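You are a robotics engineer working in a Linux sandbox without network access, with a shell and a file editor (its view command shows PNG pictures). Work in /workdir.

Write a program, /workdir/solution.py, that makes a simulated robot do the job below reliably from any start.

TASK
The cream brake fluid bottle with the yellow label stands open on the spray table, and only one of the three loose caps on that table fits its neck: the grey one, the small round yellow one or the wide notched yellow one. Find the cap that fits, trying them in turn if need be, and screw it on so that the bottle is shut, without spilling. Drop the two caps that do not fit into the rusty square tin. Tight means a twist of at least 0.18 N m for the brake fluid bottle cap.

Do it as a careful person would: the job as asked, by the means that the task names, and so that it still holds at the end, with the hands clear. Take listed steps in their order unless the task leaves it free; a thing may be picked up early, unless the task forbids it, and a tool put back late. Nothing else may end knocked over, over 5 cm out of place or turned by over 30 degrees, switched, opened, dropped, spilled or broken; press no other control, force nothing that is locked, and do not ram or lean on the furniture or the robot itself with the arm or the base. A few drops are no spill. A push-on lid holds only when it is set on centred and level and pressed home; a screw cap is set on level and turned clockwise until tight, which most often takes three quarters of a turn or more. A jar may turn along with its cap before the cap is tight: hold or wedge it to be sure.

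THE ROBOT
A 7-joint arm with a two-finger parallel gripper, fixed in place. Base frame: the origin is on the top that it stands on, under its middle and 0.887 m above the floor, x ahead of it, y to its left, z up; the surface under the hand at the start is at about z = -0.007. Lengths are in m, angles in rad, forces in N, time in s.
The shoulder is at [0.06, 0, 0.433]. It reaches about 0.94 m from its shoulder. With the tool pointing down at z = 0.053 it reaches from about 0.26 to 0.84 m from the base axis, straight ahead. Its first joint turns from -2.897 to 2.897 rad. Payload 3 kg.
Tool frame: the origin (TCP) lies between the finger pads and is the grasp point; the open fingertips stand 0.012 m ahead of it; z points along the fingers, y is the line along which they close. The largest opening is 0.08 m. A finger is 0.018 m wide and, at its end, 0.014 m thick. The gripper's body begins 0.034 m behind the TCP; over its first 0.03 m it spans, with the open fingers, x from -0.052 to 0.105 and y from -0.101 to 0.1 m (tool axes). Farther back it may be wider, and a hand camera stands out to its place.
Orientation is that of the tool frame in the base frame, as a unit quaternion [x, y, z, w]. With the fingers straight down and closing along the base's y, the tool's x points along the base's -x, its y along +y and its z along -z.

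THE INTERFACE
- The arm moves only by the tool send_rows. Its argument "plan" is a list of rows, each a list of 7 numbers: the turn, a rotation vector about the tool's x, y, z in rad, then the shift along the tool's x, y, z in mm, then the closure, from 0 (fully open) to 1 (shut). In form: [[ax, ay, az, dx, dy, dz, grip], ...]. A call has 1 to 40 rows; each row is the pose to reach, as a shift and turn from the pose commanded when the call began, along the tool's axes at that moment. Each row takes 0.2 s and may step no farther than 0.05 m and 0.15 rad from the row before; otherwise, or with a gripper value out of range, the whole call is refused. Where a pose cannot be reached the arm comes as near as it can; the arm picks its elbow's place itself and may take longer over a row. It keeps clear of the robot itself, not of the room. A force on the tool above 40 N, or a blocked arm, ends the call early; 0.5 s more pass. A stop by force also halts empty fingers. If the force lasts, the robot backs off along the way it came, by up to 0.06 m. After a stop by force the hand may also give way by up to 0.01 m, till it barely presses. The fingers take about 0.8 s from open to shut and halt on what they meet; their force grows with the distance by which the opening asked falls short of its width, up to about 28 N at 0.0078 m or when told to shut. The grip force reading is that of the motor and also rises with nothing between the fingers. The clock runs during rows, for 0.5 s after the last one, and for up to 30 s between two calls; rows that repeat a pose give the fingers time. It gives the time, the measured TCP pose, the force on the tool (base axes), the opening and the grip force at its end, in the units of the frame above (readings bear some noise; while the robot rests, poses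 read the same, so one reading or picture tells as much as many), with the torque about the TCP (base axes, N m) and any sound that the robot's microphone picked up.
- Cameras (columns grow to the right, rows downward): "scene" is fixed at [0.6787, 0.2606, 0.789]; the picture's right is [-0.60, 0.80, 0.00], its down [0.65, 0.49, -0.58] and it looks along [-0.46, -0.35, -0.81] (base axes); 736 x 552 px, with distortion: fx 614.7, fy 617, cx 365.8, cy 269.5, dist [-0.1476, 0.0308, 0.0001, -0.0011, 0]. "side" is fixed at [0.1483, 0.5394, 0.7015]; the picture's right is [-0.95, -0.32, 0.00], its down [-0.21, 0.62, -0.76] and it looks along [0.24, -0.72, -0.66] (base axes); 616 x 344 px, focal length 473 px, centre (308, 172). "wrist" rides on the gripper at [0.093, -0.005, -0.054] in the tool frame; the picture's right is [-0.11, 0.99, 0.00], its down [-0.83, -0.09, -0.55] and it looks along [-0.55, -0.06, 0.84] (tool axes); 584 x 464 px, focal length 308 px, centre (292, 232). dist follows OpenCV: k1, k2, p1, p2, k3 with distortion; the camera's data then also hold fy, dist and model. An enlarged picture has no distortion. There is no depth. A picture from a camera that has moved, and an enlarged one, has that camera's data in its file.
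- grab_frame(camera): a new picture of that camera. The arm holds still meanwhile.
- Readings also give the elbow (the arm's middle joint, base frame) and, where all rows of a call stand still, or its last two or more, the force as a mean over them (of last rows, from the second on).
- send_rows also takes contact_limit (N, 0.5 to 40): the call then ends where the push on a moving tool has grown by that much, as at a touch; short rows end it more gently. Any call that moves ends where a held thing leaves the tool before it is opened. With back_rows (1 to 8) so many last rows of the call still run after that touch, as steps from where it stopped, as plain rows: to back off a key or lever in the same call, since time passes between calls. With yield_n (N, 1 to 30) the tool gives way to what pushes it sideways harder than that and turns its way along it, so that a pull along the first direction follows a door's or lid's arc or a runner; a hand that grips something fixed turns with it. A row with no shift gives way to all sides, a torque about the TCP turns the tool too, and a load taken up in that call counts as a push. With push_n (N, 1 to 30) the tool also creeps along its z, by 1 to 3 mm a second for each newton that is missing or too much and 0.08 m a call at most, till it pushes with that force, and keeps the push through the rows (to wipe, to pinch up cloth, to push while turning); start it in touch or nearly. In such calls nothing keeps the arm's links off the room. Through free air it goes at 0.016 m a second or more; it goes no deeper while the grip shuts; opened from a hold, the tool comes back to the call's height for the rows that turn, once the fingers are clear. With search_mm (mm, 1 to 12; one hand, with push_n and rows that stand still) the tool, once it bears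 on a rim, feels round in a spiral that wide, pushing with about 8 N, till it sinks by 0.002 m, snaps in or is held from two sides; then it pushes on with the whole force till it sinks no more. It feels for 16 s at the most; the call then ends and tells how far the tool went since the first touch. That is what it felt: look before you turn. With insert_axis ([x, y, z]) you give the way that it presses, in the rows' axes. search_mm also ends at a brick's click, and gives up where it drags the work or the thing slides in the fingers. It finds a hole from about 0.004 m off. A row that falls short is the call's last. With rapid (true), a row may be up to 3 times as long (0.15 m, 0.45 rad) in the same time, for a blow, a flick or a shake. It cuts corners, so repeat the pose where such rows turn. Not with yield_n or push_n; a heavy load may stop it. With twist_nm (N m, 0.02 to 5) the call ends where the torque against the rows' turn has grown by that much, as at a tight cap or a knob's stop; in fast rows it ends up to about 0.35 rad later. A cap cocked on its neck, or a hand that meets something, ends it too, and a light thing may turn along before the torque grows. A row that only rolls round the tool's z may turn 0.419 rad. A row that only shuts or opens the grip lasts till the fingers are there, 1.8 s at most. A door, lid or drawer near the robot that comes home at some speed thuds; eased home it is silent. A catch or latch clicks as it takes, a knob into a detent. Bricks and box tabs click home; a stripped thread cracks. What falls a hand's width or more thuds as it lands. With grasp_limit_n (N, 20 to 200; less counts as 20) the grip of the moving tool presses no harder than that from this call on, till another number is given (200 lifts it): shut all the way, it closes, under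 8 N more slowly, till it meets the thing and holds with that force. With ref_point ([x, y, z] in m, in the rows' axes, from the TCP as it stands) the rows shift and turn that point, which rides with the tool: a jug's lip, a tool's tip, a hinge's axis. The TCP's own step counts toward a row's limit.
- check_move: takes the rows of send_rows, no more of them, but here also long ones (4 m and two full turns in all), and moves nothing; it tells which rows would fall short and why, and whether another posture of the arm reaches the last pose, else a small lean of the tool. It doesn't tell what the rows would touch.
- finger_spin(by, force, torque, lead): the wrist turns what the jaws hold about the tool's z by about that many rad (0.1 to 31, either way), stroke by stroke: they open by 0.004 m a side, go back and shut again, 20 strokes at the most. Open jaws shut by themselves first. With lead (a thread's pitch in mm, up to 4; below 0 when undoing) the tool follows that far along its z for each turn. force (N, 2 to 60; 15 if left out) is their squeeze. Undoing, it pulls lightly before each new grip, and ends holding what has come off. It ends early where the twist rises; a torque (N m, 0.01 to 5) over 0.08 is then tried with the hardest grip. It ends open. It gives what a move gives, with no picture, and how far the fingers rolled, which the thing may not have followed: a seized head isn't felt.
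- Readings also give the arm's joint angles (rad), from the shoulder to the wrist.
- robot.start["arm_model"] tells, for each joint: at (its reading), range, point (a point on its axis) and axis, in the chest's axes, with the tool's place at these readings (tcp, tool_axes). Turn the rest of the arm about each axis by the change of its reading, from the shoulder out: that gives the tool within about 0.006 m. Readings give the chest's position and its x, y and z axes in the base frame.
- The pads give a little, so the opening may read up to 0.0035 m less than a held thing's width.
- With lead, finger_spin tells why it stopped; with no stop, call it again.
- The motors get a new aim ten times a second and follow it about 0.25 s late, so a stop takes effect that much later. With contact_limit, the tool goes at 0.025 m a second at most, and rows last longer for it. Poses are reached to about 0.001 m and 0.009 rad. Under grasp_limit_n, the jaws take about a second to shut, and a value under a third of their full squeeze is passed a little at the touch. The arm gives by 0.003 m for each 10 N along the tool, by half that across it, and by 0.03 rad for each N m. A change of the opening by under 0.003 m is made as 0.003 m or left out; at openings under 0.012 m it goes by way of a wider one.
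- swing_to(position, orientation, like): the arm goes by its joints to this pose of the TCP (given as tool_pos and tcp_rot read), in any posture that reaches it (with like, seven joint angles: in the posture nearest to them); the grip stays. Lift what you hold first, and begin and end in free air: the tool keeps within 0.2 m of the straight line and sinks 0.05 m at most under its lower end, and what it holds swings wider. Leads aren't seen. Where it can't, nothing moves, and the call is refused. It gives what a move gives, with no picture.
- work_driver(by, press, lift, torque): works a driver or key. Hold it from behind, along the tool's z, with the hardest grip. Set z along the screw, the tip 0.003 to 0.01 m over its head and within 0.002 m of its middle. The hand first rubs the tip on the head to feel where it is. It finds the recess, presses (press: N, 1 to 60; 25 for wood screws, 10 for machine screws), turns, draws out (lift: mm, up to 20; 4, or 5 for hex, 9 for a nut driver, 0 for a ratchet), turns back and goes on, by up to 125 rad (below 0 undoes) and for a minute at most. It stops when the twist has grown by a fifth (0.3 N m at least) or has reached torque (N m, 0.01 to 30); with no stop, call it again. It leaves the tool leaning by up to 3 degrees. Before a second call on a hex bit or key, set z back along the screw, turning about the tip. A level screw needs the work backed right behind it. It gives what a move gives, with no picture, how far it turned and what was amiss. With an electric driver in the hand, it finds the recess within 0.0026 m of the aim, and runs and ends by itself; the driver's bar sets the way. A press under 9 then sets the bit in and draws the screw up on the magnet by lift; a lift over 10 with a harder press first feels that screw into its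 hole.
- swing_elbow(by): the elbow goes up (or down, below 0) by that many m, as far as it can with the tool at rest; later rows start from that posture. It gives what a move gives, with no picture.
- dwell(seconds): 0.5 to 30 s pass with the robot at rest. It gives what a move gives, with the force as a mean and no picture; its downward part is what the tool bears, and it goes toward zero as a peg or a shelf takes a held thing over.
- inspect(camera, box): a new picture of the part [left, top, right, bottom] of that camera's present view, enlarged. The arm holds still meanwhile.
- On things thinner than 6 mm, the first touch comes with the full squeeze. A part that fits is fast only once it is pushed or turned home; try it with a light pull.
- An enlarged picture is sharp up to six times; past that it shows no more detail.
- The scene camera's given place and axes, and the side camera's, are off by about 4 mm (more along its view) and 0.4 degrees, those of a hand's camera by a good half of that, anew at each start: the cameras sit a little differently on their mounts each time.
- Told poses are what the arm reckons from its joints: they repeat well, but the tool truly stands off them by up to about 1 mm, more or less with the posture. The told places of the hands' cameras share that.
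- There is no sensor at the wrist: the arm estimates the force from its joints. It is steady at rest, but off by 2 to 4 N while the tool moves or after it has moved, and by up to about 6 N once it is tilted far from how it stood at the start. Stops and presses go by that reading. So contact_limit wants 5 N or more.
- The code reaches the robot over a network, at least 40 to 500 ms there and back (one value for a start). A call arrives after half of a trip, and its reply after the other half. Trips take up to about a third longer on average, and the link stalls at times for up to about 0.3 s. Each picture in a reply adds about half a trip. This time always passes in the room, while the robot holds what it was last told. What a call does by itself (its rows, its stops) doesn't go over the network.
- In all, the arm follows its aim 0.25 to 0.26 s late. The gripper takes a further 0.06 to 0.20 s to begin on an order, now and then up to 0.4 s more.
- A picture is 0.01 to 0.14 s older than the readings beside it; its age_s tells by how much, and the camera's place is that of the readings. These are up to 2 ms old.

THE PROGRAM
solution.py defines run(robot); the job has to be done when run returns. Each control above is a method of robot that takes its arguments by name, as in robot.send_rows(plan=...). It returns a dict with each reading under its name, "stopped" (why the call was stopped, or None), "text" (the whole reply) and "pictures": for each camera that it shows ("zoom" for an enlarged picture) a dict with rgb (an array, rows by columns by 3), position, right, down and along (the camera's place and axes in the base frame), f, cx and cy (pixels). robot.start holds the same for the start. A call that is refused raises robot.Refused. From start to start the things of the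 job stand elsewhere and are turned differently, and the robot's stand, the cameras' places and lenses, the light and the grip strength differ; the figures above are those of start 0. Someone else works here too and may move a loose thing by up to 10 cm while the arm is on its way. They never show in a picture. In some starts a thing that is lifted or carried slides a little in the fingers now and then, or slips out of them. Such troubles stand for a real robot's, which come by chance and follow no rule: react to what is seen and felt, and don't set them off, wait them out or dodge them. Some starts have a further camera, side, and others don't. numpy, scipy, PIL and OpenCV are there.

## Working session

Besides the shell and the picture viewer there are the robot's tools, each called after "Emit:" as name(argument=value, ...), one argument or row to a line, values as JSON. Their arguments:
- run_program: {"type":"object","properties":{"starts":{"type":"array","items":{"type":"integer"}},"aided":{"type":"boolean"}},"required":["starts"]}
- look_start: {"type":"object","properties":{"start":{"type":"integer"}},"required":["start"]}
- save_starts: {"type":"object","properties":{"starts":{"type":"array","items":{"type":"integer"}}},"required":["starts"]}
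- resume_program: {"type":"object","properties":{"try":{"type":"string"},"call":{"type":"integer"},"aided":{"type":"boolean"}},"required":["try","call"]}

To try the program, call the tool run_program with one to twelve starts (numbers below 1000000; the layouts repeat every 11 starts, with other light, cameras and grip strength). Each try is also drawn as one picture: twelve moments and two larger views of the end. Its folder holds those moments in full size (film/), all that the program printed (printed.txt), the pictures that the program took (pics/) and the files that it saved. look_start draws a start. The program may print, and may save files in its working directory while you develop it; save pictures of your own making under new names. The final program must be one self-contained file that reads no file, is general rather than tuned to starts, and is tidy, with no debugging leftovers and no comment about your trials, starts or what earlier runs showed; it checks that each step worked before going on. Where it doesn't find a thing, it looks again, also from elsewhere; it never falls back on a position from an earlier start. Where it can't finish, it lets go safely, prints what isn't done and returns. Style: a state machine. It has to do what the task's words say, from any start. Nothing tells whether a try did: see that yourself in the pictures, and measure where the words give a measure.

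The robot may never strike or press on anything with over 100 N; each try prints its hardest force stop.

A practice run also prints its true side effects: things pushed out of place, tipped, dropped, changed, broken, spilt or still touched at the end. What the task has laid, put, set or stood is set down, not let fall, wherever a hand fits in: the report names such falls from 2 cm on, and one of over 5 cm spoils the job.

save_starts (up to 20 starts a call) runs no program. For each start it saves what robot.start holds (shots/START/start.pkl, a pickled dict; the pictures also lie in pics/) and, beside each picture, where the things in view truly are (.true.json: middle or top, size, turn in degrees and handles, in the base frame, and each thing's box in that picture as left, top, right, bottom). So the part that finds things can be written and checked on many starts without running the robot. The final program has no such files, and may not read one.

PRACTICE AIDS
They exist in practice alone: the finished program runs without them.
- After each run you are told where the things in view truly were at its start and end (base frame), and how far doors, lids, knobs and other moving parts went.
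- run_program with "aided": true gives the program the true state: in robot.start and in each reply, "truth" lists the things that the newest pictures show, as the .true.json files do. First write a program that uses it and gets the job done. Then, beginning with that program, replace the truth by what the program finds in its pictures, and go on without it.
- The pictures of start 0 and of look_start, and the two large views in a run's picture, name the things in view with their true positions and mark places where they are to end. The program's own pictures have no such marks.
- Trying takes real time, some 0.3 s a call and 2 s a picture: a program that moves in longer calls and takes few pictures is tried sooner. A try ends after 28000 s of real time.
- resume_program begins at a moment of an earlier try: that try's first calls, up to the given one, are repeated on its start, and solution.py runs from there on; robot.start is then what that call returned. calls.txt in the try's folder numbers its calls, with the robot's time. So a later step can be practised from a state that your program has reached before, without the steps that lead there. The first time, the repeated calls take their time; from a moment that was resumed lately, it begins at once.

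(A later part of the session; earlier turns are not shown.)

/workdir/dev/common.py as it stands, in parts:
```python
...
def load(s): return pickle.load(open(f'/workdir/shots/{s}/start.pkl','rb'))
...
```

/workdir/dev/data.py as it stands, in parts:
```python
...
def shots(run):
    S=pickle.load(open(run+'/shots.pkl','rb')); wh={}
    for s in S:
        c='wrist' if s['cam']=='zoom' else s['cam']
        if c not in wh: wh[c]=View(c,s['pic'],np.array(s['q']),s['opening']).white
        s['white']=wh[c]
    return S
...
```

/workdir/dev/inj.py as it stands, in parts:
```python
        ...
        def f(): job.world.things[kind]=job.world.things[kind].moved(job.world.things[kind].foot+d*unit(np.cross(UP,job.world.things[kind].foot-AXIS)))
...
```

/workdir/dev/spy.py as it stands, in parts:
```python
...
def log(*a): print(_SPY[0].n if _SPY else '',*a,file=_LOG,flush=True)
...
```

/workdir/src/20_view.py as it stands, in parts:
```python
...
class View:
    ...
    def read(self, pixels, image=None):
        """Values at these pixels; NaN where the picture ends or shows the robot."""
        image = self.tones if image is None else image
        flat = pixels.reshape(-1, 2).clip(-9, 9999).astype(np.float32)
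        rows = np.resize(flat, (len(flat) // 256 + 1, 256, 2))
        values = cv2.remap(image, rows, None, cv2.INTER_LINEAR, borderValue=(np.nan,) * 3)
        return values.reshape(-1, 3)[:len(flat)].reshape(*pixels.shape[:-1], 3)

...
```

Emit:
run_program(
  starts=[38,39,40,41,42,43,45,46,47,48,50,51],
  aided=true,
)

```text
start 38: the program ran to its end; ended at 299 s after 226 calls; force stops 0; side effects: none; picture: runs/034_start38/film.png
truly, at the start (base frame, m): brake fluid bottle middle [0.485, -0.046, 0.064], turned 164.0 degrees; reservoir cap middle [0.334, -0.009, -0.002], turned 19.0 degrees; rusty brush tin middle [0.352, 0.131, 0.054], turned -31.0 degrees; oil filler cap middle [0.485, 0.251, 0.001], turned -169.0 degrees
truly, at the end (base frame, m): brake fluid bottle middle [0.483, -0.046, 0.064], turned 155.0 degrees; reservoir cap middle [0.354, 0.128, 0.02], turned 96.0 degrees; rusty brush tin middle [0.352, 0.131, 0.054], turned -31.0 degrees; oil filler cap middle [0.352, 0.129, 0.003], turned 161.0 degrees
truly, parts that move: infrared lamp timer turns from 0 (shut) to 270 (open) degrees: -0 at the start, -0 to -0 on the way, -0 at the end
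fault noside

start 39: the program ran to its end; ended at 495 s after 311 calls; force stops 0; side effects: none; picture: runs/034_start39/film.png
truly, at the start (base frame, m): brake fluid bottle middle [0.34, -0.146, 0.066], turned 61.0 degrees; reservoir cap middle [0.208, -0.197, 0.0], turned -12.0 degrees; rusty brush tin middle [0.539, 0.003, 0.056], turned 124.0 degrees; oil filler cap middle [0.359, 0.069, 0.003], turned 67.0 degrees; primer foam pad middle [0.34, -0.337, 0.011]; brake fluid bottle cap middle [0.324, -0.253, 0.0], turned -18.0 degrees; waxing sponge middle [0.487, -0.201, 0.011]
truly, at the end (base frame, m): brake fluid bottle middle [0.338, -0.145, 0.066], turned 53.0 degrees; rusty brush tin middle [0.539, 0.003, 0.056], turned 124.0 degrees; brake fluid bottle cap middle [0.338, -0.145, 0.136], turned 153.0 degrees; primer foam pad middle [0.34, -0.337, 0.011]
truly, parts that move: curing oven door turns from 0 (shut) to 105 (open) degrees: 0 at the start, 0 to 0 on the way, 0 at the end
fault putdown
setback: the cap had to be set down

start 40: the program ran to its end; ended at 417 s after 289 calls; force stops 0; side effects: none; picture: runs/034_start40/film.png
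truly, at the start (base frame, m): brake fluid bottle middle [0.448, -0.285, 0.068], turned -83.0 degrees; reservoir cap middle [0.277, -0.153, 0.002], turned -41.0 degrees; rusty brush tin middle [0.49, -0.016, 0.058], turned 104.0 degrees; oil filler cap middle [0.294, 0.035, 0.005], turned 7.0 degrees
truly, at the end (base frame, m): brake fluid bottle middle [0.447, -0.285, 0.068], turned -101.0 degrees; reservoir cap middle [0.469, -0.019, 0.004], turned -97.0 degrees; rusty brush tin middle [0.49, -0.016, 0.058], turned 104.0 degrees; oil filler cap middle [0.5, 0.007, 0.023], turned -35.0 degrees; brake fluid bottle cap middle [0.447, -0.285, 0.137], turned 108.0 degrees; waxing sponge middle [0.245, -0.406, 0.013]
truly, parts that move: spray table right drawer slides from 0 (shut) to 336 (open) mm: 0 at the start, 0 to 0 on the way, 0 at the end; spray table left drawer slides from 0 (shut) to 336 (open) mm: 0 at the start, 0 to 0 on the way, 0 at the end
fault lowslip
setback: the cap slipped out of the fingers

start 41: the program ran to its end; ended at 901 s after 326 calls; force stops 0; side effects: brake fluid/cap tipped; picture: runs/034_start41/film.png
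truly, at the start (base frame, m): brake fluid bottle middle [0.093, 0.317, 0.066], turned 137.0 degrees; reservoir cap middle [0.16, 0.038, 0.001], turned 10.0 degrees; rusty brush tin middle [0.263, 0.346, 0.056], turned 99.0 degrees; oil filler cap middle [0.156, 0.49, 0.004], turned 64.0 degrees
truly, at the end (base frame, m): brake fluid bottle middle [0.093, 0.317, 0.066], turned 137.0 degrees; rusty brush tin middle [0.263, 0.346, 0.056], turned 99.0 degrees; curing oven door middle [0.033, -0.491, 0.174], turned to 0.0 degrees (shut 0.0, open 105.0)
truly, parts that move: curing oven door turns from 0 (shut) to 105 (open) degrees: 0 at the start, 0 to 0 on the way, 0 at the end
fault highslip
setback: the cap slipped out of the fingers
setback: the small yellow cap is not to be seen
setback: the small yellow cap is not to be seen
setback: the small yellow cap is not to be seen
setback: the small yellow cap is not to be seen
setback: the small yellow cap is not to be seen
setback: the small yellow cap is not to be seen
setback: the small yellow cap is not to be seen
setback: the cap slipped out of the fingers
Not done: the small yellow cap is not screwed tight onto the bottle (the small yellow cap is not to be seen).

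start 42: the program ran to its end; ended at 650 s after 415 calls; force stops 0; side effects: none; picture: runs/034_start42/film.png
truly, at the start (base frame, m): brake fluid bottle middle [0.551, 0.059, 0.071], turned 148.0 degrees; reservoir cap middle [0.272, -0.065, 0.006], turned -89.0 degrees; rusty brush tin middle [0.391, 0.161, 0.061], turned 64.0 degrees; oil filler cap middle [0.268, 0.051, 0.009], turned -61.0 degrees
truly, at the end (base frame, m): brake fluid bottle middle [0.547, 0.058, 0.071], turned 127.0 degrees; reservoir cap middle [0.396, 0.145, 0.008], turned -76.0 degrees; rusty brush tin middle [0.391, 0.161, 0.061], turned 64.0 degrees; oil filler cap middle [0.4, 0.122, 0.025], turned 19.0 degrees; brake fluid bottle cap middle [0.547, 0.058, 0.141], turned -55.0 degrees
fault bottle
setback: the bottle has been moved
setback: stopped in row 3: the held thing left the tool; the commanded pose is now the measured one
setback: stopped in row 3: the held thing left the tool; the commanded pose is now the measured one
setback: stopped in row 3: the held thing left the tool; the commanded pose is now the measured one
setback: stopped in row 4: the held thing left the tool; the commanded pose is now the measured one

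start 43: the program ran to its end; ended at 522 s after 205 calls; force stops 0; side effects: none; picture: runs/034_start43/film.png
truly, at the start (base frame, m): brake fluid bottle middle [0.485, 0.016, 0.068], turned 45.0 degrees; reservoir cap middle [0.243, -0.121, 0.002], turned -82.0 degrees; rusty brush tin middle [0.428, 0.182, 0.058], turned -38.0 degrees; oil filler cap middle [0.36, 0.063, 0.005], turned 13.0 degrees; waxing sponge middle [0.488, -0.217, 0.013]
truly, at the end (base frame, m): brake fluid bottle middle [0.485, 0.016, 0.068], turned 45.0 degrees; reservoir cap middle [0.421, 0.215, 0.004], turned 15.0 degrees; rusty brush tin middle [0.428, 0.182, 0.058], turned -38.0 degrees; oil filler cap middle [0.432, 0.176, 0.023], turned 41.0 degrees
truly, parts that move: spray table right drawer slides from 0 (shut) to 336 (open) mm: 0 at the start, 0 to 0 on the way, 0 at the end
fault cap
setback: the small yellow cap is not where it was
setback: the hand cannot get at the small yellow cap
setback: the hand cannot get at the small yellow cap
setback: the hand cannot get at the small yellow cap
setback: the hand cannot get at the small yellow cap
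setback: the hand cannot get at the small yellow cap
setback: the hand cannot get at the small yellow cap
setback: the hand cannot get at the small yellow cap
Not done: the small yellow cap is not screwed tight onto the bottle (the hand cannot get at the small yellow cap).

start 45: the program ran to its end; ended at 650 s after 402 calls; force stops 0; side effects: none; picture: runs/034_start45/film.png
truly, at the start (base frame, m): brake fluid bottle middle [0.42, 0.241, 0.07], turned -95.0 degrees; reservoir cap middle [0.332, 0.285, 0.005], turned 123.0 degrees; rusty brush tin middle [0.027, 0.31, 0.06], turned -42.0 degrees; oil filler cap middle [0.25, 0.209, 0.008], turned 154.0 degrees
truly, at the end (base frame, m): brake fluid bottle middle [0.418, 0.241, 0.07], turned -123.0 degrees; reservoir cap middle [0.04, 0.333, 0.007], turned 152.0 degrees; rusty brush tin middle [0.027, 0.31, 0.06], turned -42.0 degrees; oil filler cap middle [-0.322, 0.556, 0.024], turned 13.0 degrees; brake fluid bottle cap middle [0.418, 0.241, 0.14], turned -141.0 degrees
truly, parts that move: spray table right drawer slides from 0 (shut) to 336 (open) mm: 0 at the start, 0 to 0 on the way, 0 at the end; curing oven door turns from 0 (shut) to 105 (open) degrees: 0 at the start, 0 to 0 on the way, 0 at the end
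fault notin
setback: injected
setback: the cap slipped out of the fingers
setback: injected
setback: injected
setback: the cap slipped out of the fingers
setback: injected
setback: injected
setback: the cap slipped out of the fingers
setback: the cap slipped out of the fingers
Not done: the notched yellow cap is not in the tin (the cap slipped out of the fingers).

start 46: the program ran to its end; ended at 197 s after 97 calls; force stops 0; side effects: none; picture: runs/034_start46/film.png
truly, at the start (base frame, m): brake fluid bottle middle [0.19, -0.23, 0.072], turned 47.0 degrees; reservoir cap middle [0.022, -0.218, 0.007], turned -91.0 degrees; rusty brush tin middle [0.439, -0.324, 0.062], turned -35.0 degrees; oil filler cap middle [0.369, -0.043, 0.01], turned -11.0 degrees
truly, at the end (base frame, m): brake fluid bottle middle [0.19, -0.23, 0.072], turned 47.0 degrees; reservoir cap middle [0.022, -0.218, 0.007], turned -91.0 degrees; rusty brush tin middle [0.439, -0.324, 0.062], turned -35.0 degrees; oil filler cap middle [0.369, -0.043, 0.01], turned -11.0 degrees; brake fluid bottle cap middle [0.026, -0.347, 0.007], turned -102.0 degrees; primer foam pad middle [-0.041, -0.482, 0.017]; waxing sponge middle [0.159, -0.489, 0.017]
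truly, parts that move: spray table right drawer slides from 0 (shut) to 336 (open) mm: 0 at the start, 0 to 0 on the way, 0 at the end
fault noway
setback: injected
setback: injected
setback: injected
setback: injected
setback: injected
setback: injected
setback: injected
setback: injected
setback: injected
setback: injected
setback: injected
setback: injected
Not done: the small yellow cap is not screwed tight onto the bottle (injected).
Not done: the notched yellow cap is not in the tin (injected).
Not done: the grey cap is not in the tin (injected).

start 47: the program ran to its end; ended at 1039 s after 415 calls; force stops 0; side effects: none; picture: runs/034_start47/film.png
truly, at the start (base frame, m): brake fluid bottle middle [0.343, 0.085, 0.07], turned 113.0 degrees; reservoir cap middle [0.186, -0.022, 0.005], turned -45.0 degrees; rusty brush tin middle [0.18, 0.338, 0.06], turned -144.0 degrees; oil filler cap middle [0.323, 0.195, 0.008], turned -99.0 degrees; sanding block middle [0.497, 0.392, 0.013], turned -42.0 degrees
truly, at the end (base frame, m): brake fluid bottle middle [0.34, 0.086, 0.07], turned 103.0 degrees; reservoir cap middle [0.186, -0.022, 0.005], turned -45.0 degrees; rusty brush tin middle [0.18, 0.337, 0.06], turned -144.0 degrees; oil filler cap middle [0.183, 0.309, 0.01], turned -54.0 degrees; brake fluid bottle cap middle [0.34, 0.086, 0.14], turned 57.0 degrees; waxing sponge middle [0.5, 0.149, 0.015]; primer foam pad middle [0.483, -0.05, 0.015]
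truly, parts that move: curing oven door turns from 0 (shut) to 105 (open) degrees: 0 at the start, 0 to 0 on the way, 0 at the end
fault nogrey
setback: the notched yellow cap is not where it was
setback: the grey cap is not to be seen
setback: the grey cap is not to be seen
setback: the grey cap is not to be seen
setback: the grey cap is not to be seen
setback: the grey cap is not to be seen
setback: the grey cap is not to be seen
setback: the grey cap is not to be seen
setback: the grey cap is not to be seen
Not done: the grey cap is not in the tin (the grey cap is not to be seen).

start 48: the program ran to its end; ended at 364 s after 258 calls; force stops 0; side effects: none; picture: runs/034_start48/film.png
truly, at the start (base frame, m): brake fluid bottle middle [0.375, 0.271, 0.067], turned 128.0 degrees; reservoir cap middle [0.156, 0.187, 0.001], turned -45.0 degrees; rusty brush tin middle [0.212, 0.526, 0.057], turned -140.0 degrees; oil filler cap middle [0.229, 0.321, 0.004], turned 116.0 degrees
truly, at the end (base frame, m): brake fluid bottle middle [0.373, 0.267, 0.067], turned 107.0 degrees; reservoir cap middle [0.174, 0.52, 0.022], turned 45.0 degrees; rusty brush tin middle [0.212, 0.526, 0.057], turned -140.0 degrees; oil filler cap middle [0.212, 0.512, 0.006], turned 121.0 degrees; brake fluid bottle cap middle [0.373, 0.267, 0.137], turned -163.0 degrees; waxing sponge middle [0.489, 0.202, 0.012]; primer foam pad middle [0.485, 0.002, 0.012]
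truly, parts that move: spray table right drawer slides from 0 (shut) to 336 (open) mm: 0 at the start, 0 to 0 on the way, 0 at the end; infrared lamp timer turns from 0 (shut) to 270 (open) degrees: -0 at the start, -0 to -0 on the way, -0 at the end
fault noside
setback: the notched yellow cap is not where it was

start 50: the program ran to its end; ended at 742 s after 429 calls; force stops 14, the hardest at 52 N; side effects: none; picture: runs/034_start50/film.png
truly, at the start (base frame, m): brake fluid bottle middle [0.34, -0.146, 0.066], turned 61.0 degrees; reservoir cap middle [0.208, -0.197, 0.0], turned -12.0 degrees; rusty brush tin middle [0.539, 0.003, 0.056], turned 124.0 degrees; oil filler cap middle [0.359, 0.069, 0.003], turned 67.0 degrees
truly, at the end (base frame, m): brake fluid bottle middle [0.338, -0.146, 0.066], turned 26.0 degrees; reservoir cap middle [0.534, -0.037, 0.002], turned -164.0 degrees; rusty brush tin middle [0.539, 0.003, 0.056], turned 124.0 degrees; oil filler cap middle [0.572, 0.013, 0.005], turned 57.0 degrees; brake fluid bottle cap middle [0.338, -0.146, 0.136], turned 77.0 degrees
fault overslip
setback: the cap slipped out of the fingers
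setback: the notched yellow cap is not where it was

start 51: the program ran to its end; ended at 419 s after 287 calls; force stops 0; side effects: none; picture: runs/034_start51/film.png
truly, at the start (base frame, m): brake fluid bottle middle [0.448, -0.285, 0.068], turned -83.0 degrees; reservoir cap middle [0.277, -0.153, 0.002], turned -41.0 degrees; rusty brush tin middle [0.49, -0.016, 0.058], turned 104.0 degrees; oil filler cap middle [0.294, 0.035, 0.005], turned 7.0 degrees
truly, at the end (base frame, m): brake fluid bottle middle [0.446, -0.283, 0.068], turned -96.0 degrees; reservoir cap middle [0.476, -0.015, 0.024], turned -7.0 degrees; rusty brush tin middle [0.49, -0.016, 0.058], turned 104.0 degrees; oil filler cap middle [0.473, -0.019, 0.007], turned -11.0 degrees
truly, parts that move: spray table right drawer slides from 0 (shut) to 336 (open) mm: 0 at the start, 0 to 0 on the way, 0 at the end; spray table left drawer slides from 0 (shut) to 336 (open) mm: 0 at the start, 0 to 0 on the way, 0 at the end
fault noside
setback: stopped in row 3: the held thing left the tool; the commanded pose is now the measured one
setback: stopped in row 5: the held thing left the tool; the commanded pose is now the measured one
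```

```bash
cd /workdir; dev/lg 034_start43 | sed -n 1,50p | grep -v watch; echo; dev/lg 034_start42 | grep -E "call |note|closed|grasp|confirm .*notch|MOVED|== " | cut -c1-170 | sed -n 14,80p
```

```text
0 == draw_in small yellow cap t=0
1 == survey small yellow cap t=1
10 found 2.0 8 tin 4.64 <tin [428.1 184.3  -4.6  60.5 120.1  51.3]>
10 found 2.0 8 bottle 4.28 <bottl [486.   16.7  -3.8  10.  139.4   0. ]>
10 found 2.0 8 small yellow cap 5.14 <small [ 238.8 -202.1   -3.9   16.4   13.7    0. ]>
10 found 2.0 8 notched yellow cap 6.58 <notch [361.4  62.1  -5.4  23.   19.1   0. ]>
10 found 2.0 8 grey cap 5.35 <grey  [ 242.4 -120.8   -3.    24.5   13.5   -0. ]>
10 found 1.0 8 tin 4.64 <tin [428.1 184.3  -4.6  60.5 120.1  51.3]>
10 found 1.0 8 bottle 4.28 <bottl [486.   16.7  -3.8  10.  139.4   0. ]>
10 found 1.0 8 small yellow cap 5.14 <small [ 238.8 -202.1   -3.9   16.4   13.7    0. ]>
10 found 1.0 8 notched yellow cap 6.58 <notch [361.4  62.1  -5.4  23.   19.1   0. ]>
10 found 1.0 8 grey cap 5.35 <grey  [ 242.4 -120.8   -3.    24.5   13.5   -0. ]>
10 == gauge small yellow cap t=15
16 confirm 1.00 <bottl [485.6  18.4  -0.8  10.3 143.4   0. ]>
30 gauge 6.76 <bottl [485.5  16.1  -3.3  11.3 139.9   0. ]> [ 3.4834  1.7812 -0.2273  0.6125  1.2164 -0.2293] 
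30 INJECT pick
30 == pick small yellow cap t=55
30 grasp 0.0 [0.     0.     0.0145] [-0.4348 -0.0077 -0.1586  2.7948 -0.0035  0.3544  0.0644]
31    swing off [ 0.1326  0.0161 -0.4038  2.7214  0.0242  0.4087 -0.0933] [0.524, 0.019, -0.791, 2.723, 0.035, 0.408, -0.099]
32    swing off [-0.4348 -0.0077 -0.1586  2.7948 -0.0035  0.3544  0.0644] [0.339, -0.014, -0.939, 2.796, -0.037, 0.354, 0.091]
41 confirm 0.00 <small [ 291.2 -155.7   -3.9   16.4   13.7    0. ]>
41 == note small yellow cap the small yellow cap is not where it was t=64
41 == recover small yellow cap t=64
43 == survey small yellow cap t=69
56 found 2.0 7 tin 4.35 <tin [428.4 183.2  -7.1  59.5 121.5  50.5]>
56 found 2.0 7 bottle 3.03 <bottl [485.9  16.6  -3.9  11.3 140.5  -0. ]>
56 found 2.0 7 small yellow cap 5.19 <small [ 241.8 -205.    -8.9   16.6   13.6    0. ]>
56 found 2.0 7 notched yellow cap 5.20 <notch [362.2  62.6  -8.1  23.   19.3   0. ]>
56 found 2.0 7 grey cap 6.12 <grey  [ 243.8 -122.3   -8.9   24.5   13.5    0. ]>
56 found 1.0 7 tin 4.35 <tin [428.4 183.2  -7.1  59.5 121.5  50.5]>
56 found 1.0 7 bottle 3.03 <bottl [485.9  16.6  -3.9  11.3 140.5  -0. ]>
56 found 1.0 7 small yellow cap 5.19 <small [ 241.8 -205.    -8.9   16.6   13.6    0. ]>
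56 found 1.0 7 notched yellow cap 5.20 <notch [362.2  62.6  -8.1  23.   19.3   0. ]>
56 found 1.0 7 grey cap 6.12 <grey  [ 243.8 -122.3   -8.9   24.5   13.5    0. ]>
56 == pick small yellow cap t=90
56 == note small yellow cap the hand cannot get at the small yellow cap t=90
56 == recover small yellow cap t=90
57 == survey small yellow cap t=122
68 found 2.0 7 tin 3.88 <tin [428.5 183.3  -7.2  59.8 121.3  50.9]>
68 found 2.0 7 bottle 2.96 <bottl [486.6  17.3  -3.9  11.3 140.5   0. ]>
68 found 2.0 7 small yellow cap 4.53 <small [ 242.9 -205.    -6.    16.4   13.7   -0. ]>
68 found 2.0 7 notched yellow cap 5.20 <notch [362.4  62.3  -8.1  22.9  19.2   0. ]>
68 found 2.0 7 grey cap 5.40 <grey  [ 244.5 -122.8   -7.1   24.6   13.6   -0. ]>
68 found 1.0 7 tin 3.88 <tin [428.5 183.3  -7.2  59.8 121.3  50.9]>

92 == screw small yellow cap t=152
127 == tighten small yellow cap t=208
209 == pick notched yellow cap t=307
209 grasp 0.0 [0.     0.     0.0145] [ 2.2554  0.5582 -1.7189  2.9017  1.0839  0.6345 -1.0023]
222 confirm 0.46 <notch [269.4  52.2  -0.9  22.8  19.4   0. ]>
224 closed 0.0508 [-0.6027 -0.1003 14.2929]
226    call 226 send_rows ['stopped in row 3: the held thing left the tool; the commanded pose is now the measured one'] [0.3092, 0.0625, 0.1317]
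226 == note notched yellow cap stopped in row 3: the held thing left the tool; the commanded pose is now the measured one t=327
226 == recover notched yellow cap t=327
230 == survey notched yellow cap t=332
245 == pick notched yellow cap t=355
245 grasp 0.0 [0.     0.     0.0145] [ 2.1534  0.5014 -1.6817  2.8593  1.0171  0.5964 -0.9964]
258 confirm 0.52 <notch [290.   52.5  -0.9  22.3  19.6   0. ]>
260 closed 0.0495 [ 0.1652  0.0512 15.2504]
262    call 262 send_rows ['stopped in row 3: the held thing left the tool; the commanded pose is now the measured one'] [0.3284, 0.0612, 0.1312]
262 == note notched yellow cap stopped in row 3: the held thing left the tool; the commanded pose is now the measured one t=395
262 == recover notched yellow cap t=395
266 == survey grey cap t=400
280 == pick grey cap t=421
280 grasp 0.0 [0.     0.     0.0145] [ 0.8632 -0.0877 -1.2119  2.8125 -0.2297  0.3688  0.6527]
293 closed 0.051 [-0.0256  0.3068 14.4899]
296 == drop grey cap t=461
305    MOVED reservoir cap [0.391, 0.162, 0.106] [0.396, 0.154, 0.008] 0 at drop grey cap
307 == pick notched yellow cap t=473
307 grasp 0.0 [0.     0.     0.0145] [ 2.3319  0.5687 -1.7891  2.9577  1.0983  0.6316 -1.0262]
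321 confirm 0.58 <notch [304.4  57.   -0.9  22.4  19.5   0. ]>
323 closed 0.0495 [ 0.3566 -0.5    14.3601]
324    call 324 send_rows ['stopped in row 3: the held thing left the tool; the commanded pose is now the measured one'] [0.3042, 0.0564, 0.074]
324 == note notched yellow cap stopped in row 3: the held thing left the tool; the commanded pose is now the measured one t=494
324 == recover notched yellow cap t=494
329 == survey notched yellow cap t=500
344 == pick notched yellow cap t=522
344 grasp -0.2617993877991494 [0.     0.     0.0164] [ 0.5003 -0.0489 -0.1709  2.8961  1.0278  0.0872 -1.3427]
355 confirm 0.64 <notch [331.8  52.1  -0.9  23.5  19.8  -0. ]>
357 closed 0.0508 [ 4.2082 -0.5773 16.3244]
359    call 359 send_rows ['stopped in row 4: the held thing left the tool; the commanded pose is now the measured one'] [0.3651, 0.0508, 0.1418]
359 == note notched yellow cap stopped in row 4: the held thing left the tool; the commanded pose is now the measured one t=558
359 == recover notched yellow cap t=558
363 == survey  t=563
376 == pick notched yellow cap t=582
376 grasp -0.2617993877991494 [0.     0.     0.0164] [ 0.4678 -0.0382 -0.2077  2.8663  0.9664  0.149  -1.4732]
387 confirm 0.66 <notch [340.6  45.9  -0.9  23.4  19.9   0. ]>
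389 closed 0.0504 [ 4.23   -1.0478 16.1039]
392 == drop notched yellow cap t=620
401    MOVED reservoir cap [0.396, 0.154, 0.008] [0.396, 0.145, 0.008] 0 at drop notched yellow cap
401    MOVED oil filler cap [0.393, 0.151, 0.11] [0.4, 0.122, 0.025] 0 at drop notched yellow cap
403 == survey  t=632
```

```bash
cd /workdir; cat > dev/slips.py <<'E'
import glob,re,pickle,numpy as np,os
from scipy.spatial.transform import Rotation as R
for r in sorted(glob.glob('runs/03[0-9]_*'))+sorted(glob.glob('runs/04*')):
    if not os.path.exists(r+'/shots.pkl'): continue
    L=open(r+'/log.txt').read().split('\n'); S=pickle.load(open(r+'/shots.pkl','rb'))
    kind=None; out=[]
    for i,l in enumerate(L):
        m=re.match(r'(\d+) == pick (\w+)',l)
        if m: kind=m.group(2)
        m=re.match(r'(\d+) closed ([\d.]+)',l)
        if m and kind=='notched':
            n=int(m.group(1)); s=[x for x in S if x['n']<=n][-1]
            ax=R.from_quat(s['rot']).as_matrix(); yaw=np.degrees(np.arctan2(ax[1,1],ax[0,1]))
            rel=(s['T']['oil filler cap']['yaw']-yaw)%360
            res='ok'
            for l2 in L[i+1:]:
                if '== pick' in l2: break
                if 'left the tool' in l2: res='SLIP@%d'%(int(l2.split()[0])-n); break
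            out.append('%s rel%.0f(%%45=%.0f) lean%.0f %s'%(m.group(2),rel,rel%45,np.degrees(np.arccos(-ax[2,2])),res))
    print(r[5:],' | '.join(out))
E
python3 dev/slips.py; sed -n '224,227p;260,263p' runs/034_start42/calls.txt | cut -c1-400
```

```text
030_start12 0.0495 rel12(%45=12) lean0 ok
030_start13 0.0515 rel267(%45=42) lean0 ok
031_start0 0.0502 rel324(%45=9) lean25 ok
031_start14 0.0511 rel134(%45=44) lean0 ok
031_start15 0.0505 rel273(%45=3) lean0 ok
031_start16 
031_start17 0.0508 rel337(%45=22) lean0 ok
031_start19 0.0511 rel259(%45=34) lean0 ok
031_start20 0.052 rel164(%45=29) lean0 ok
031_start21 
031_start7 0.0506 rel322(%45=7) lean0 SLIP@1 | 0.0496 rel329(%45=14) lean0 SLIP@10
032_start16 0.0511 rel206(%45=26) lean0 ok
032_start19 0.0511 rel259(%45=34) lean0 ok
032_start21 0.0509 rel268(%45=43) lean0 ok
032_start22 0.05 rel325(%45=10) lean25 SLIP@11
032_start23 0.0494 rel12(%45=12) lean0 SLIP@10
032_start24 0.0513 rel267(%45=42) lean0 ok
032_start25 0.0512 rel216(%45=36) lean0 ok
032_start26 0.0504 rel273(%45=3) lean0 ok
032_start28 0.0509 rel337(%45=22) lean0 SLIP@1 | 0.0502 rel331(%45=16) lean0 ok
032_start31 0.0509 rel164(%45=29) lean0 SLIP@2 | 0.0505 rel195(%45=15) lean5 SLIP@6 | 0.0513 rel21(%45=21) lean25 ok
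032_start7 0.0509 rel314(%45=44) lean0 SLIP@2 | 0.0509 rel311(%45=41) lean25 ok
033_start22 0.05 rel325(%45=10) lean30 SLIP@1 | 0.0511 rel310(%45=40) lean10 ok
033_start27 0.051 rel225(%45=0) lean10 ok
033_start28 0.0509 rel337(%45=22) lean0 ok
033_start29 0.0497 rel240(%45=15) lean0 ok
033_start30 0.051 rel251(%45=26) lean0 ok
033_start32 0.0509 rel253(%45=28) lean0 ok
033_start33 0.0502 rel325(%45=10) lean30 ok
033_start34 0.0512 rel246(%45=21) lean0 SLIP@4 | 0.0518 rel82(%45=37) lean0 ok
033_start35 0.0513 rel266(%45=41) lean0 ok
033_start36 0.051 rel216(%45=36) lean0 ok
033_start37 0.0504 rel274(%45=4) lean0 ok
033_start49 0.0508 rel67(%45=22) lean0 SLIP@5
034_start38 0.0511 rel206(%45=26) lean0 ok
034_start39 0.0498 rel330(%45=15) lean0 ok
034_start40 0.0514 rel315(%45=45) lean0 ok
034_start41 0.0508 rel259(%45=34) lean0 ok
034_start42 0.0508 rel179(%45=44) lean0 SLIP@2 | 0.0495 rel191(%45=11) lean0 SLIP@2 | 0.0495 rel191(%45=11) lean0 SLIP@1 | 0.0508 rel182(%45=2) lean15 SLIP@2 | 0.0504 rel184(%45=4) lean15 ok
034_start43 0.0515 rel253(%45=28) lean0 ok
034_start45 0.0494 rel12(%45=12) lean0 SLIP@18 | 0.0505 rel138(%45=3) lean0 SLIP@35 | 0.0513 rel297(%45=27) lean0 SLIP@30
034_start46 
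034_start47 0.051 rel247(%45=22) lean0 ok
034_start48 0.0502 rel18(%45=18) lean5 ok
034_start50 0.0502 rel17(%45=17) lean0 ok
034_start51 0.0496 rel322(%45=7) lean0 SLIP@1 | 0.0502 rel242(%45=17) lean0 SLIP@2 | 0.051 rel256(%45=31) lean0 ok
224 324.5 s send_rows
225 325.7 s send_rows
226 326.8 s send_rows
227 328.2 s send_rows
260 392.7 s send_rows
261 393.9 s send_rows
262 395.0 s send_rows
263 396.4 s send_rows
```

```bash
cd /workdir; cp solution.py dev/solution_inj.py; cat > solution.py <<'E'
import numpy as np
def run(robot):
    def show(r):
        g=robot.grab_frame(camera='wrist')
        t=[x for x in g['truth'] if x['name']=='oil filler cap']
        print(r['clock'],r['tool_pos'],r['opening'],r['gripper_force'],r['stopped'],t and (np.round(1000*(np.array(t[0]['centre'])-r['tool_pos']),1),t[0]['yaw'],t[0].get('tilt')))
    show(robot.send_rows(plan=[[0,0,0,0,0,0,1]]))
    for i in range(16):
        r=robot.send_rows(plan=[[0,0,0,0,0,-3*k,1] for k in range(1,5)]); show(r)
        if r['opening']<0.01 or r['stopped']: break
E
```

```text
(no output)
```

Emit:
resume_program(
  try="034_start42",
  call=224,
  aided=true,
)

```text
start 42: the program ran to its end; ended at 335 s after 14 calls; force stops 0; side effects: none; picture: runs/035_start42/film.png
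truly, at the start (base frame, m): brake fluid bottle middle [0.551, 0.059, 0.071], turned 148.0 degrees; reservoir cap middle [0.272, -0.065, 0.006], turned -89.0 degrees; rusty brush tin middle [0.391, 0.161, 0.061], turned 64.0 degrees; oil filler cap middle [0.268, 0.051, 0.009], turned -61.0 degrees
truly, at the end (base frame, m): brake fluid bottle middle [0.547, 0.058, 0.071], turned 127.0 degrees; reservoir cap middle [0.272, -0.065, 0.006], turned -89.0 degrees; rusty brush tin middle [0.391, 0.161, 0.061], turned 64.0 degrees; oil filler cap middle [0.269, 0.051, 0.009], turned -50.0 degrees; brake fluid bottle cap middle [0.547, 0.058, 0.141], turned -55.0 degrees; waxing sponge middle [0.503, -0.159, 0.016]; primer foam pad middle [0.373, -0.311, 0.016]; sanding block middle [0.704, 0.051, 0.014], turned -175.0 degrees
325.3 [0.269, 0.052, 0.0136] 0.0508 28.0 None (array([-1. , -1. , -4.6]), -61.0, 0)
326.9 [0.2692, 0.0524, 0.0261] 0.0508 29.1 None (array([-1.2, -0.4, -5.1]), -61.0, 0)
328.4 [0.269, 0.0522, 0.038] 0.0508 28.9 None (array([-1. , -1.2, -5. ]), -61.0, 0)
329.9 [0.269, 0.052, 0.05] 0.0508 28.7 None (array([-1., -1., -5.]), -61.0, 0)
331.5 [0.2694, 0.0517, 0.0617] 0.0508 28.7 None (array([-1.4, -0.7, -4.7]), -61.0, 0)
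333.0 [0.2698, 0.0522, 0.0738] 0.0508 29.0 None (array([-1.8, -1.2, -4.8]), -61.0, 0)
334.6 [0.2697, 0.0521, 0.0855] 0.0172 0.0 stopped in row 4: the held thing left the tool; the commanded pose is now the measured one (array([ -0.7,  -1.1, -76.5]), -50.0, 0)
```

```bash
cd /workdir; dev/lg 034_start50 | grep -vE "watch|found 2" | sed -n 14,75p | cut -c1-150; awk '$1>=128 && $1<=230' runs/034_start50/force.txt | sed -n 28,75p | cut -c1-170
```

```text
43 close_in 0.96 <small [ 325.3 -256.5   -2.6   16.3   13.5    0. ]> 
45 close_in 1.76 <small [ 324.1 -253.1   -7.8   17.    13.4    0. ]> 
47 close_in 2.42 <small [ 324.2 -253.4   -7.3   16.9   13.4   -0. ]> 
49    call 49 send_rows ["stopped in row 16 (touch)"] [0.3244, -0.2533, 0.0058]
49 touch False error 1.1 level -6.2 [ 0.8 -1.   1. ]
52 closed 0.0328 [ 0.0247  0.0821 14.8998]
55 == seat small yellow cap t=101
60 confirm 1.00 <bottl [ 340.5 -146.2   -6.2   11.3  145.1   -0. ]>
62 INJECT sits_well
66 == note small yellow cap the cap slipped out of the fingers t=115
66 == recover small yellow cap t=115
70 == survey small yellow cap t=121
82 found 1.0 7 tin 3.51 <tin [537.8   3.6  -6.2  60.5 126.3  34.1]>
82 found 1.0 7 bottle 4.76 <bottl [ 340.  -146.3   -6.2   11.3  145.1   -0. ]>
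82 found 1.0 7 notched yellow cap 5.24 <notch [359.4  69.2  -6.2  23.2  19.1   0. ]>
82 found 1.0 7 grey cap 5.07 <grey  [ 207.5 -196.8   -6.2   25.3   13.4   -0. ]>
82 == take_hold small yellow cap t=140
88 close_in 1.00 <small [ 340.5 -146.   132.2   16.9   13.4   -0. ]> 
90 close_in 2.00 <small [ 340.3 -145.9  131.9   16.9   13.4   -0. ]> 
92 close_in 3.00 <small [ 340.4 -146.   132.2   16.9   13.4   -0. ]> 
94 closed 0.0331 [ 0.7249  0.2126 14.2137]
94 == tighten small yellow cap t=175
131    call 131 send_rows ['stopped in row 4: the force on the tool passed its limit at 46 N'] [0.3404, -0.1467, 0.1457]
134    call 134 send_rows ['stopped in row 4: the force on the tool passed its limit at 50 N'] [0.3405, -0.1466, 0.1458]
138    call 138 send_rows ['stopped in row 4: the force on the tool passed its limit at 48 N'] [0.3404, -0.1463, 0.1457]
142    call 142 send_rows ['stopped in row 4: the force on the tool passed its limit at 52 N'] [0.341, -0.146, 0.1456]
185    call 185 send_rows ['stopped in row 2: the force on the tool passed its limit at 44 N'] [0.3411, -0.147, 0.1448]
217    call 217 send_rows ['stopped in row 2: the force on the tool passed its limit at 42 N'] [0.3409, -0.1459, 0.1443]
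226    call 226 send_rows ['stopped in row 4: the force on the tool passed its limit at 52 N'] [0.3413, -0.1456, 0.1441]
250    call 250 send_rows ['stopped in row 3: the force on the tool passed its limit at 44 N'] [0.34, -0.1457, 0.1439]
252    call 252 send_rows ['stopped in row 3: the force on the tool passed its limit at 47 N'] [0.3409, -0.1465, 0.1444]
256    call 256 send_rows ['stopped in row 4: the force on the tool passed its limit at 48 N'] [0.34, -0.1455, 0.1453]
259    call 259 send_rows ['stopped in row 4: the force on the tool passed its limit at 44 N'] [0.3409, -0.1453, 0.1438]
263    call 263 send_rows ['stopped in row 4: the force on the tool passed its limit at 49 N'] [0.341, -0.1454, 0.1442]
267    call 267 send_rows ['stopped in row 3: the force on the tool passed its limit at 44 N'] [0.342, -0.1457, 0.144]
271    call 271 send_rows ['stopped in row 4: the force on the tool passed its limit at 50 N'] [0.3423, -0.1456, 0.1439]
325 twists [ 0.    0.05  0.06  0.02  0.05  0.02 -0.05 -0.03 -0.04 -0.03  0.08  0.01 -0.02 -0.08  0.01  0.05  0.04  0.02  0.08  0.11  0.06  0.12  0.08 
334 shut 1.00 <small [ 339.2 -145.9  127.9   16.9   13.4   -0. ]>
335 == pick notched yellow cap t=570
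335 grasp 0.0 [0.     0.     0.0145] [ 0.0516 -0.0462  0.1824  2.8574  0.0259  0.3297  0.2093]
341    MOVED oil filler cap [0.359, 0.069, 0.003] [0.33, 0.027, 0.003] 0 at pick notched yellow cap
342    MOVED oil filler cap [0.33, 0.027, 0.003] [0.304, -0.012, 0.003] 0 at pick notched yellow cap
345 confirm 0.00 <notch [360.5  69.5  -6.2  23.2  19.3   0. ]>
345 == note notched yellow cap the notched yellow cap is not where it was t=579
345 == recover notched yellow cap t=579
347 == survey notched yellow cap t=586
360 found 1.0 7 tin 3.33 <tin [538.4   3.5  -6.2  60.5 126.   33.7]>
360 found 1.0 7 bottle 4.20 <bottl [ 338.2 -146.    -6.2   11.3  145.1   -0. ]>
360 found 1.0 7 notched yellow cap 5.91 <notch [302.3 -12.8  -6.2  23.   19.2  -0. ]>
360 found 1.0 7 grey cap 4.38 <grey  [ 207.5 -196.7   -6.2   25.3   13.5   -0. ]>
360 == pick notched yellow cap t=610
360 grasp 0.0 [0.     0.     0.0145] [ 1.0218  0.0648 -1.04    2.7488  0.1574  0.3641  0.6208]
371 confirm 0.96 <notch [303.5 -12.9  -6.2  23.5  19.3  -0. ]>
373 closed 0.0502 [-0.3958  0.5169 15.0645]
376 == drop notched yellow cap t=658
381 confirm 0.53 <tin [540.1   4.3  -6.2  60.6 125.1  33. ]>
385    MOVED oil filler cap [0.54, 0.004, 0.102] [0.571, 0.013, 0.006] 1 at drop notched yellow cap
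387 == pick grey cap t=673
387 grasp 0.0 [0.     0.     0.0145] [ 0.3268  0.1054 -1.1963  2.7407  0.2709  0.3747 -0.9896]
398 confirm 1.00 <grey  [ 207.3 -196.8   -6.2   26.    13.9   -0. ]>
400 closed 0.0508 [ 0.2748 -0.0639 14.4915]
403 == drop grey cap t=697
155 [0.342, -0.1464, 0.1453] [0.6, 2.0, 34.2] [0.43, 1.82, 33.77] [0.12, 0.15, -0.05] [0.0, -0.002, 0.03, -0.037, 0.262, 0.002, 1.0]
156 [0.342, -0.1464, 0.1453] [1.0, -0.1, 32.0] [1.1, -0.05, 31.72] [0.15, 0.02, 0.03] [-0.001, 0.001, 0.03, -0.168, 0.033, -0.092, 1.0]
157 [0.342, -0.1464, 0.1453] [1.9, 0.1, 33.2] [1.71, -0.15, 32.61] [0.2, 0.22, 0.06] [0.002, 0.0, 0.03, -0.048, 0.043, 0.154, 1.0]
158 [0.3419, -0.1465, 0.1453] [-0.2, -2.7, 33.7] [-0.15, -2.6, 33.74] [0.01, 0.12, 0.03] [0.0, -0.002, 0.03, -0.028, 0.013, 0.047, 1.0]
159 [0.3419, -0.1465, 0.1453] [1.2, 1.0, 31.8] [1.23, 1.04, 31.79] [-0.02, -0.03, 0.02] [-0.001, 0.001, 0.03, 0.071, 0.156, -0.089, 1.0]
160 [0.3418, -0.1465, 0.1452] [1.6, 0.3, 34.2] [1.93, 0.34, 33.52] [0.11, 0.17, -0.02] [0.001, 0.001, 0.03, -0.109, 0.011, 0.145, 1.0]
161 [0.3418, -0.1465, 0.1452] [-0.5, -2.0, 32.6] [-0.52, -1.9, 32.58] [-0.01, 0.01, -0.06] [-0.001, -0.001, 0.03, -0.055, -0.023, -0.062, 1.0]
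162 [0.3418, -0.1465, 0.1452] [1.8, 0.0, 35.4] [1.79, -0.02, 35.3] [-0.11, 0.23, 0.04] [0.002, 0.0, 0.03, 0.041, 0.153, 0.051, 1.0]
163 [0.3417, -0.1465, 0.1452] [1.6, 0.9, 29.4] [2.7, 0.89, 30.31] [-0.02, 0.07, -0.05] [-0.002, -0.0, 0.03, -0.037, -0.008, -0.276, 1.0]
164 [0.3417, -0.1466, 0.145] [1.2, -2.2, 36.3] [1.24, -2.2, 36.2] [-0.05, 0.33, -0.08] [0.002, 0.0, 0.03, -0.08, -0.078, 0.323, 1.0]
165 [0.3417, -0.1466, 0.1449] [1.9, -1.3, 33.4] [1.9, -1.53, 33.18] [0.04, 0.24, -0.03] [-0.002, -0.0, 0.03, 0.08, 0.037, -0.384, 1.0]
166 [0.3417, -0.1466, 0.1449] [-0.7, -2.8, 31.9] [0.0, -2.84, 31.82] [-0.1, 0.13, -0.06] [-0.002, -0.0, 0.03, 0.046, -0.008, -0.022, 1.0]
167 [0.3416, -0.1466, 0.1449] [2.0, 0.7, 32.0] [2.69, 0.78, 31.43] [0.0, 0.17, 0.01] [-0.0, 0.002, 0.03, 0.115, 0.111, 0.141, 1.0]
168 [0.3416, -0.1466, 0.1449] [-1.7, 0.0, 36.9] [-1.79, -0.1, 35.86] [-0.26, 0.07, 0.03] [0.0, -0.002, 0.03, -0.09, -0.074, 0.188, 1.0]
169 [0.3415, -0.1466, 0.1449] [4.0, 0.7, 31.8] [3.78, 0.31, 31.76] [0.07, 0.15, 0.02] [0.001, 0.003, 0.03, -0.047, 0.199, -0.343, 1.0]
170 [0.3415, -0.1466, 0.1448] [1.6, -3.7, 30.5] [1.51, -3.53, 30.51] [0.13, 0.1, -0.01] [-0.001, -0.001, 0.03, -0.067, -0.142, 0.149, 1.0]
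171 [0.3415, -0.1465, 0.1448] [-0.1, -1.5, 36.7] [-0.17, -1.63, 36.7] [0.05, 0.28, -0.07] [0.002, -0.0, 0.03, 0.165, -0.013, 0.299, 1.0]
172 [0.3414, -0.1466, 0.1448] [2.5, 1.9, 34.3] [2.4, 1.9, 34.45] [-0.04, 0.39, -0.06] [0.001, -0.001, 0.03, 0.065, 0.092, -0.444, 1.0]
173 [0.3414, -0.1465, 0.1448] [0.0, -1.5, 32.8] [-0.2, -1.25, 32.89] [0.03, 0.29, -0.06] [-0.001, 0.001, 0.03, -0.167, -0.053, -0.174, 1.0]
174 [0.3414, -0.1465, 0.1447] [-0.4, -1.7, 34.5] [-0.21, -1.97, 33.89] [0.17, 0.21, -0.03] [-0.0, -0.002, 0.03, 0.047, 0.083, 0.013, 1.0]
175 [0.3414, -0.1465, 0.1447] [1.8, 1.3, 34.1] [1.67, 1.33, 34.27] [0.1, 0.22, -0.1] [0.001, -0.001, 0.03, 0.092, 0.076, -0.107, 1.0]
176 [0.3413, -0.1466, 0.1447] [-0.3, -1.9, 36.4] [-0.25, -1.61, 35.34] [-0.12, 0.14, 0.06] [0.0, 0.0, 0.03, -0.121, -0.001, -0.152, 1.0]
177 [0.3413, -0.1465, 0.1447] [2.4, 1.2, 29.5] [2.04, 1.46, 30.33] [0.02, 0.11, 0.0] [0.0, 0.002, 0.03, 0.065, 0.071, -0.281, 1.0]
178 [0.3412, -0.1465, 0.1446] [-0.5, -2.6, 35.7] [-0.5, -2.19, 34.34] [-0.03, 0.24, -0.08] [0.0, 0.0, 0.03, -0.136, -0.023, 0.32, 1.0]
179 [0.3412, -0.1465, 0.1447] [1.4, 1.1, 29.3] [1.5, 0.54, 28.62] [0.02, -0.03, -0.15] [-0.001, 0.001, 0.03, 0.113, 0.062, -0.161, 1.0]
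180 [0.3412, -0.1465, 0.1446] [-0.7, -2.9, 35.6] [-0.34, -3.29, 34.52] [0.15, 0.15, -0.23] [0.001, 0.001, 0.03, -0.076, -0.008, 0.526, 1.0]
181 [0.3408, -0.1464, 0.1447] [2.4, -0.8, 35.0] [2.37, -0.97, 34.9] [0.31, 0.22, -0.05] [0.001, -0.001, 0.03, 0.177, 0.025, -0.182, 1.0]
182 [0.3408, -0.1464, 0.1447] [3.3, -1.3, 30.2] [2.66, -1.16, 31.12] [0.25, 0.07, 0.05] [-0.001, -0.001, 0.03, -0.015, -0.116, -0.228, 1.0]
183 [0.3408, -0.1464, 0.1447] [2.1, 0.0, 28.8] [2.31, -0.13, 28.31] [0.24, 0.03, -0.1] [-0.001, -0.001, 0.03, -0.015, -0.136, 0.226, 1.0]
184 [0.3408, -0.1464, 0.1446] [-0.1, -2.6, 39.0] [0.87, -3.48, 34.94] [0.26, 0.21, -0.12] [0.001, -0.001, 0.03, -0.067, -0.092, 0.563, 1.0]
185 [0.3411, -0.147, 0.1448] [2.2, -1.4, 2.3] None [0.07, 0.32, -0.03] [0.001, -0.001, 0.03, 0.15, -0.099, -0.233, 1.0]
186 [0.3411, -0.1469, 0.1447] [1.1, -1.6, 17.9] [1.17, -1.41, 17.94] [-0.04, 0.25, 0.1] [-0.001, -0.001, 0.03, -0.036, -0.067, 3.684, 1.0]
187 [0.3411, -0.1469, 0.1447] [1.3, -0.7, 25.6] [0.83, -0.97, 25.97] [0.13, 0.49, -0.05] [-0.001, 0.001, 0.03, 0.006, -0.02, 1.807, 1.0]
188 [0.3411, -0.1469, 0.1447] [-1.0, -1.4, 27.2] [-1.03, -1.34, 27.7] [0.0, 0.26, -0.14] [-0.003, 0.002, 0.03, -0.007, 0.012, 0.844, 1.0]
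189 [0.3411, -0.1468, 0.1446] [-1.3, -1.3, 31.6] [-1.44, -1.16, 32.19] [0.0, 0.27, -0.14] [-0.001, 0.001, 0.03, 0.071, 0.092, 0.636, 1.0]
190 [0.3411, -0.1468, 0.1446] [-2.2, -1.0, 30.2] [-2.01, -0.71, 30.49] [0.07, 0.15, -0.11] [-0.001, 0.001, 0.03, 0.084, 0.111, 0.097, 1.0]
191 [0.341, -0.1468, 0.1446] [-0.9, -1.9, 31.0] [-1.34, -1.77, 32.0] [0.16, 0.29, -0.03] [0.001, 0.001, 0.03, 0.086, 0.151, 0.301, 1.0]
192 [0.3411, -0.1467, 0.1446] [-1.3, -1.7, 28.3] [-1.86, -1.23, 29.83] [0.14, 0.24, -0.07] [-0.001, -0.001, 0.03, 0.11, 0.073, 0.12, 1.0]
193 [0.341, -0.1467, 0.1446] [-1.2, -2.2, 39.3] [-0.92, -2.11, 38.98] [0.27, 0.42, -0.06] [0.001, -0.001, 0.03, 0.119, 0.114, 0.381, 1.0]
194 [0.341, -0.1467, 0.1446] [-1.9, -0.5, 32.1] [-1.6, -0.91, 30.85] [0.35, 0.25, -0.15] [-0.002, 0.001, 0.03, 0.119, 0.026, -0.718, 1.0]
195 [0.341, -0.1467, 0.1445] [-0.3, 2.2, 29.4] [-0.65, 2.28, 29.95] [0.1, 0.26, -0.15] [-0.001, -0.001, 0.03, 0.095, 0.104, 0.258, 1.0]
196 [0.341, -0.1467, 0.1445] [-3.9, -0.8, 36.9] [-3.01, -1.02, 35.05] [0.03, 0.26, -0.12] [0.0, 0.0, 0.03, -0.079, 0.194, 0.366, 1.0]
197 [0.341, -0.1466, 0.1445] [1.0, 0.3, 34.8] [1.01, -0.14, 34.28] [0.15, 0.37, -0.08] [0.0, 0.0, 0.03, 0.167, 0.151, -0.246, 1.0]
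198 [0.3409, -0.1467, 0.1445] [2.8, 1.1, 34.2] [2.77, 0.51, 33.19] [0.15, 0.53, 0.0] [-0.001, -0.001, 0.03, -0.038, 0.018, -0.154, 1.0]
199 [0.3409, -0.1466, 0.1444] [-1.0, -0.8, 30.5] [-1.78, -0.78, 32.26] [-0.07, 0.22, -0.11] [-0.001, 0.003, 0.03, -0.154, -0.019, -0.022, 1.0]
200 [0.3409, -0.1466, 0.1444] [2.9, 0.5, 27.4] [1.96, 1.15, 29.68] [0.13, 0.12, -0.09] [-0.0, 0.001, 0.03, 0.112, 0.089, 0.089, 1.0]
201 [0.3409, -0.1466, 0.1444] [-0.2, -0.7, 34.3] [-0.47, -0.75, 34.65] [-0.07, 0.25, 0.01] [-0.001, -0.0, 0.03, -0.135, 0.044, 0.398, 1.0]
202 [0.3409, -0.1466, 0.1444] [-0.2, 1.2, 27.5] [0.36, 1.44, 26.66] [0.02, 0.01, 0.03] [-0.0, 0.001, 0.03, 0.052, 0.038, -0.198, 1.0]
```

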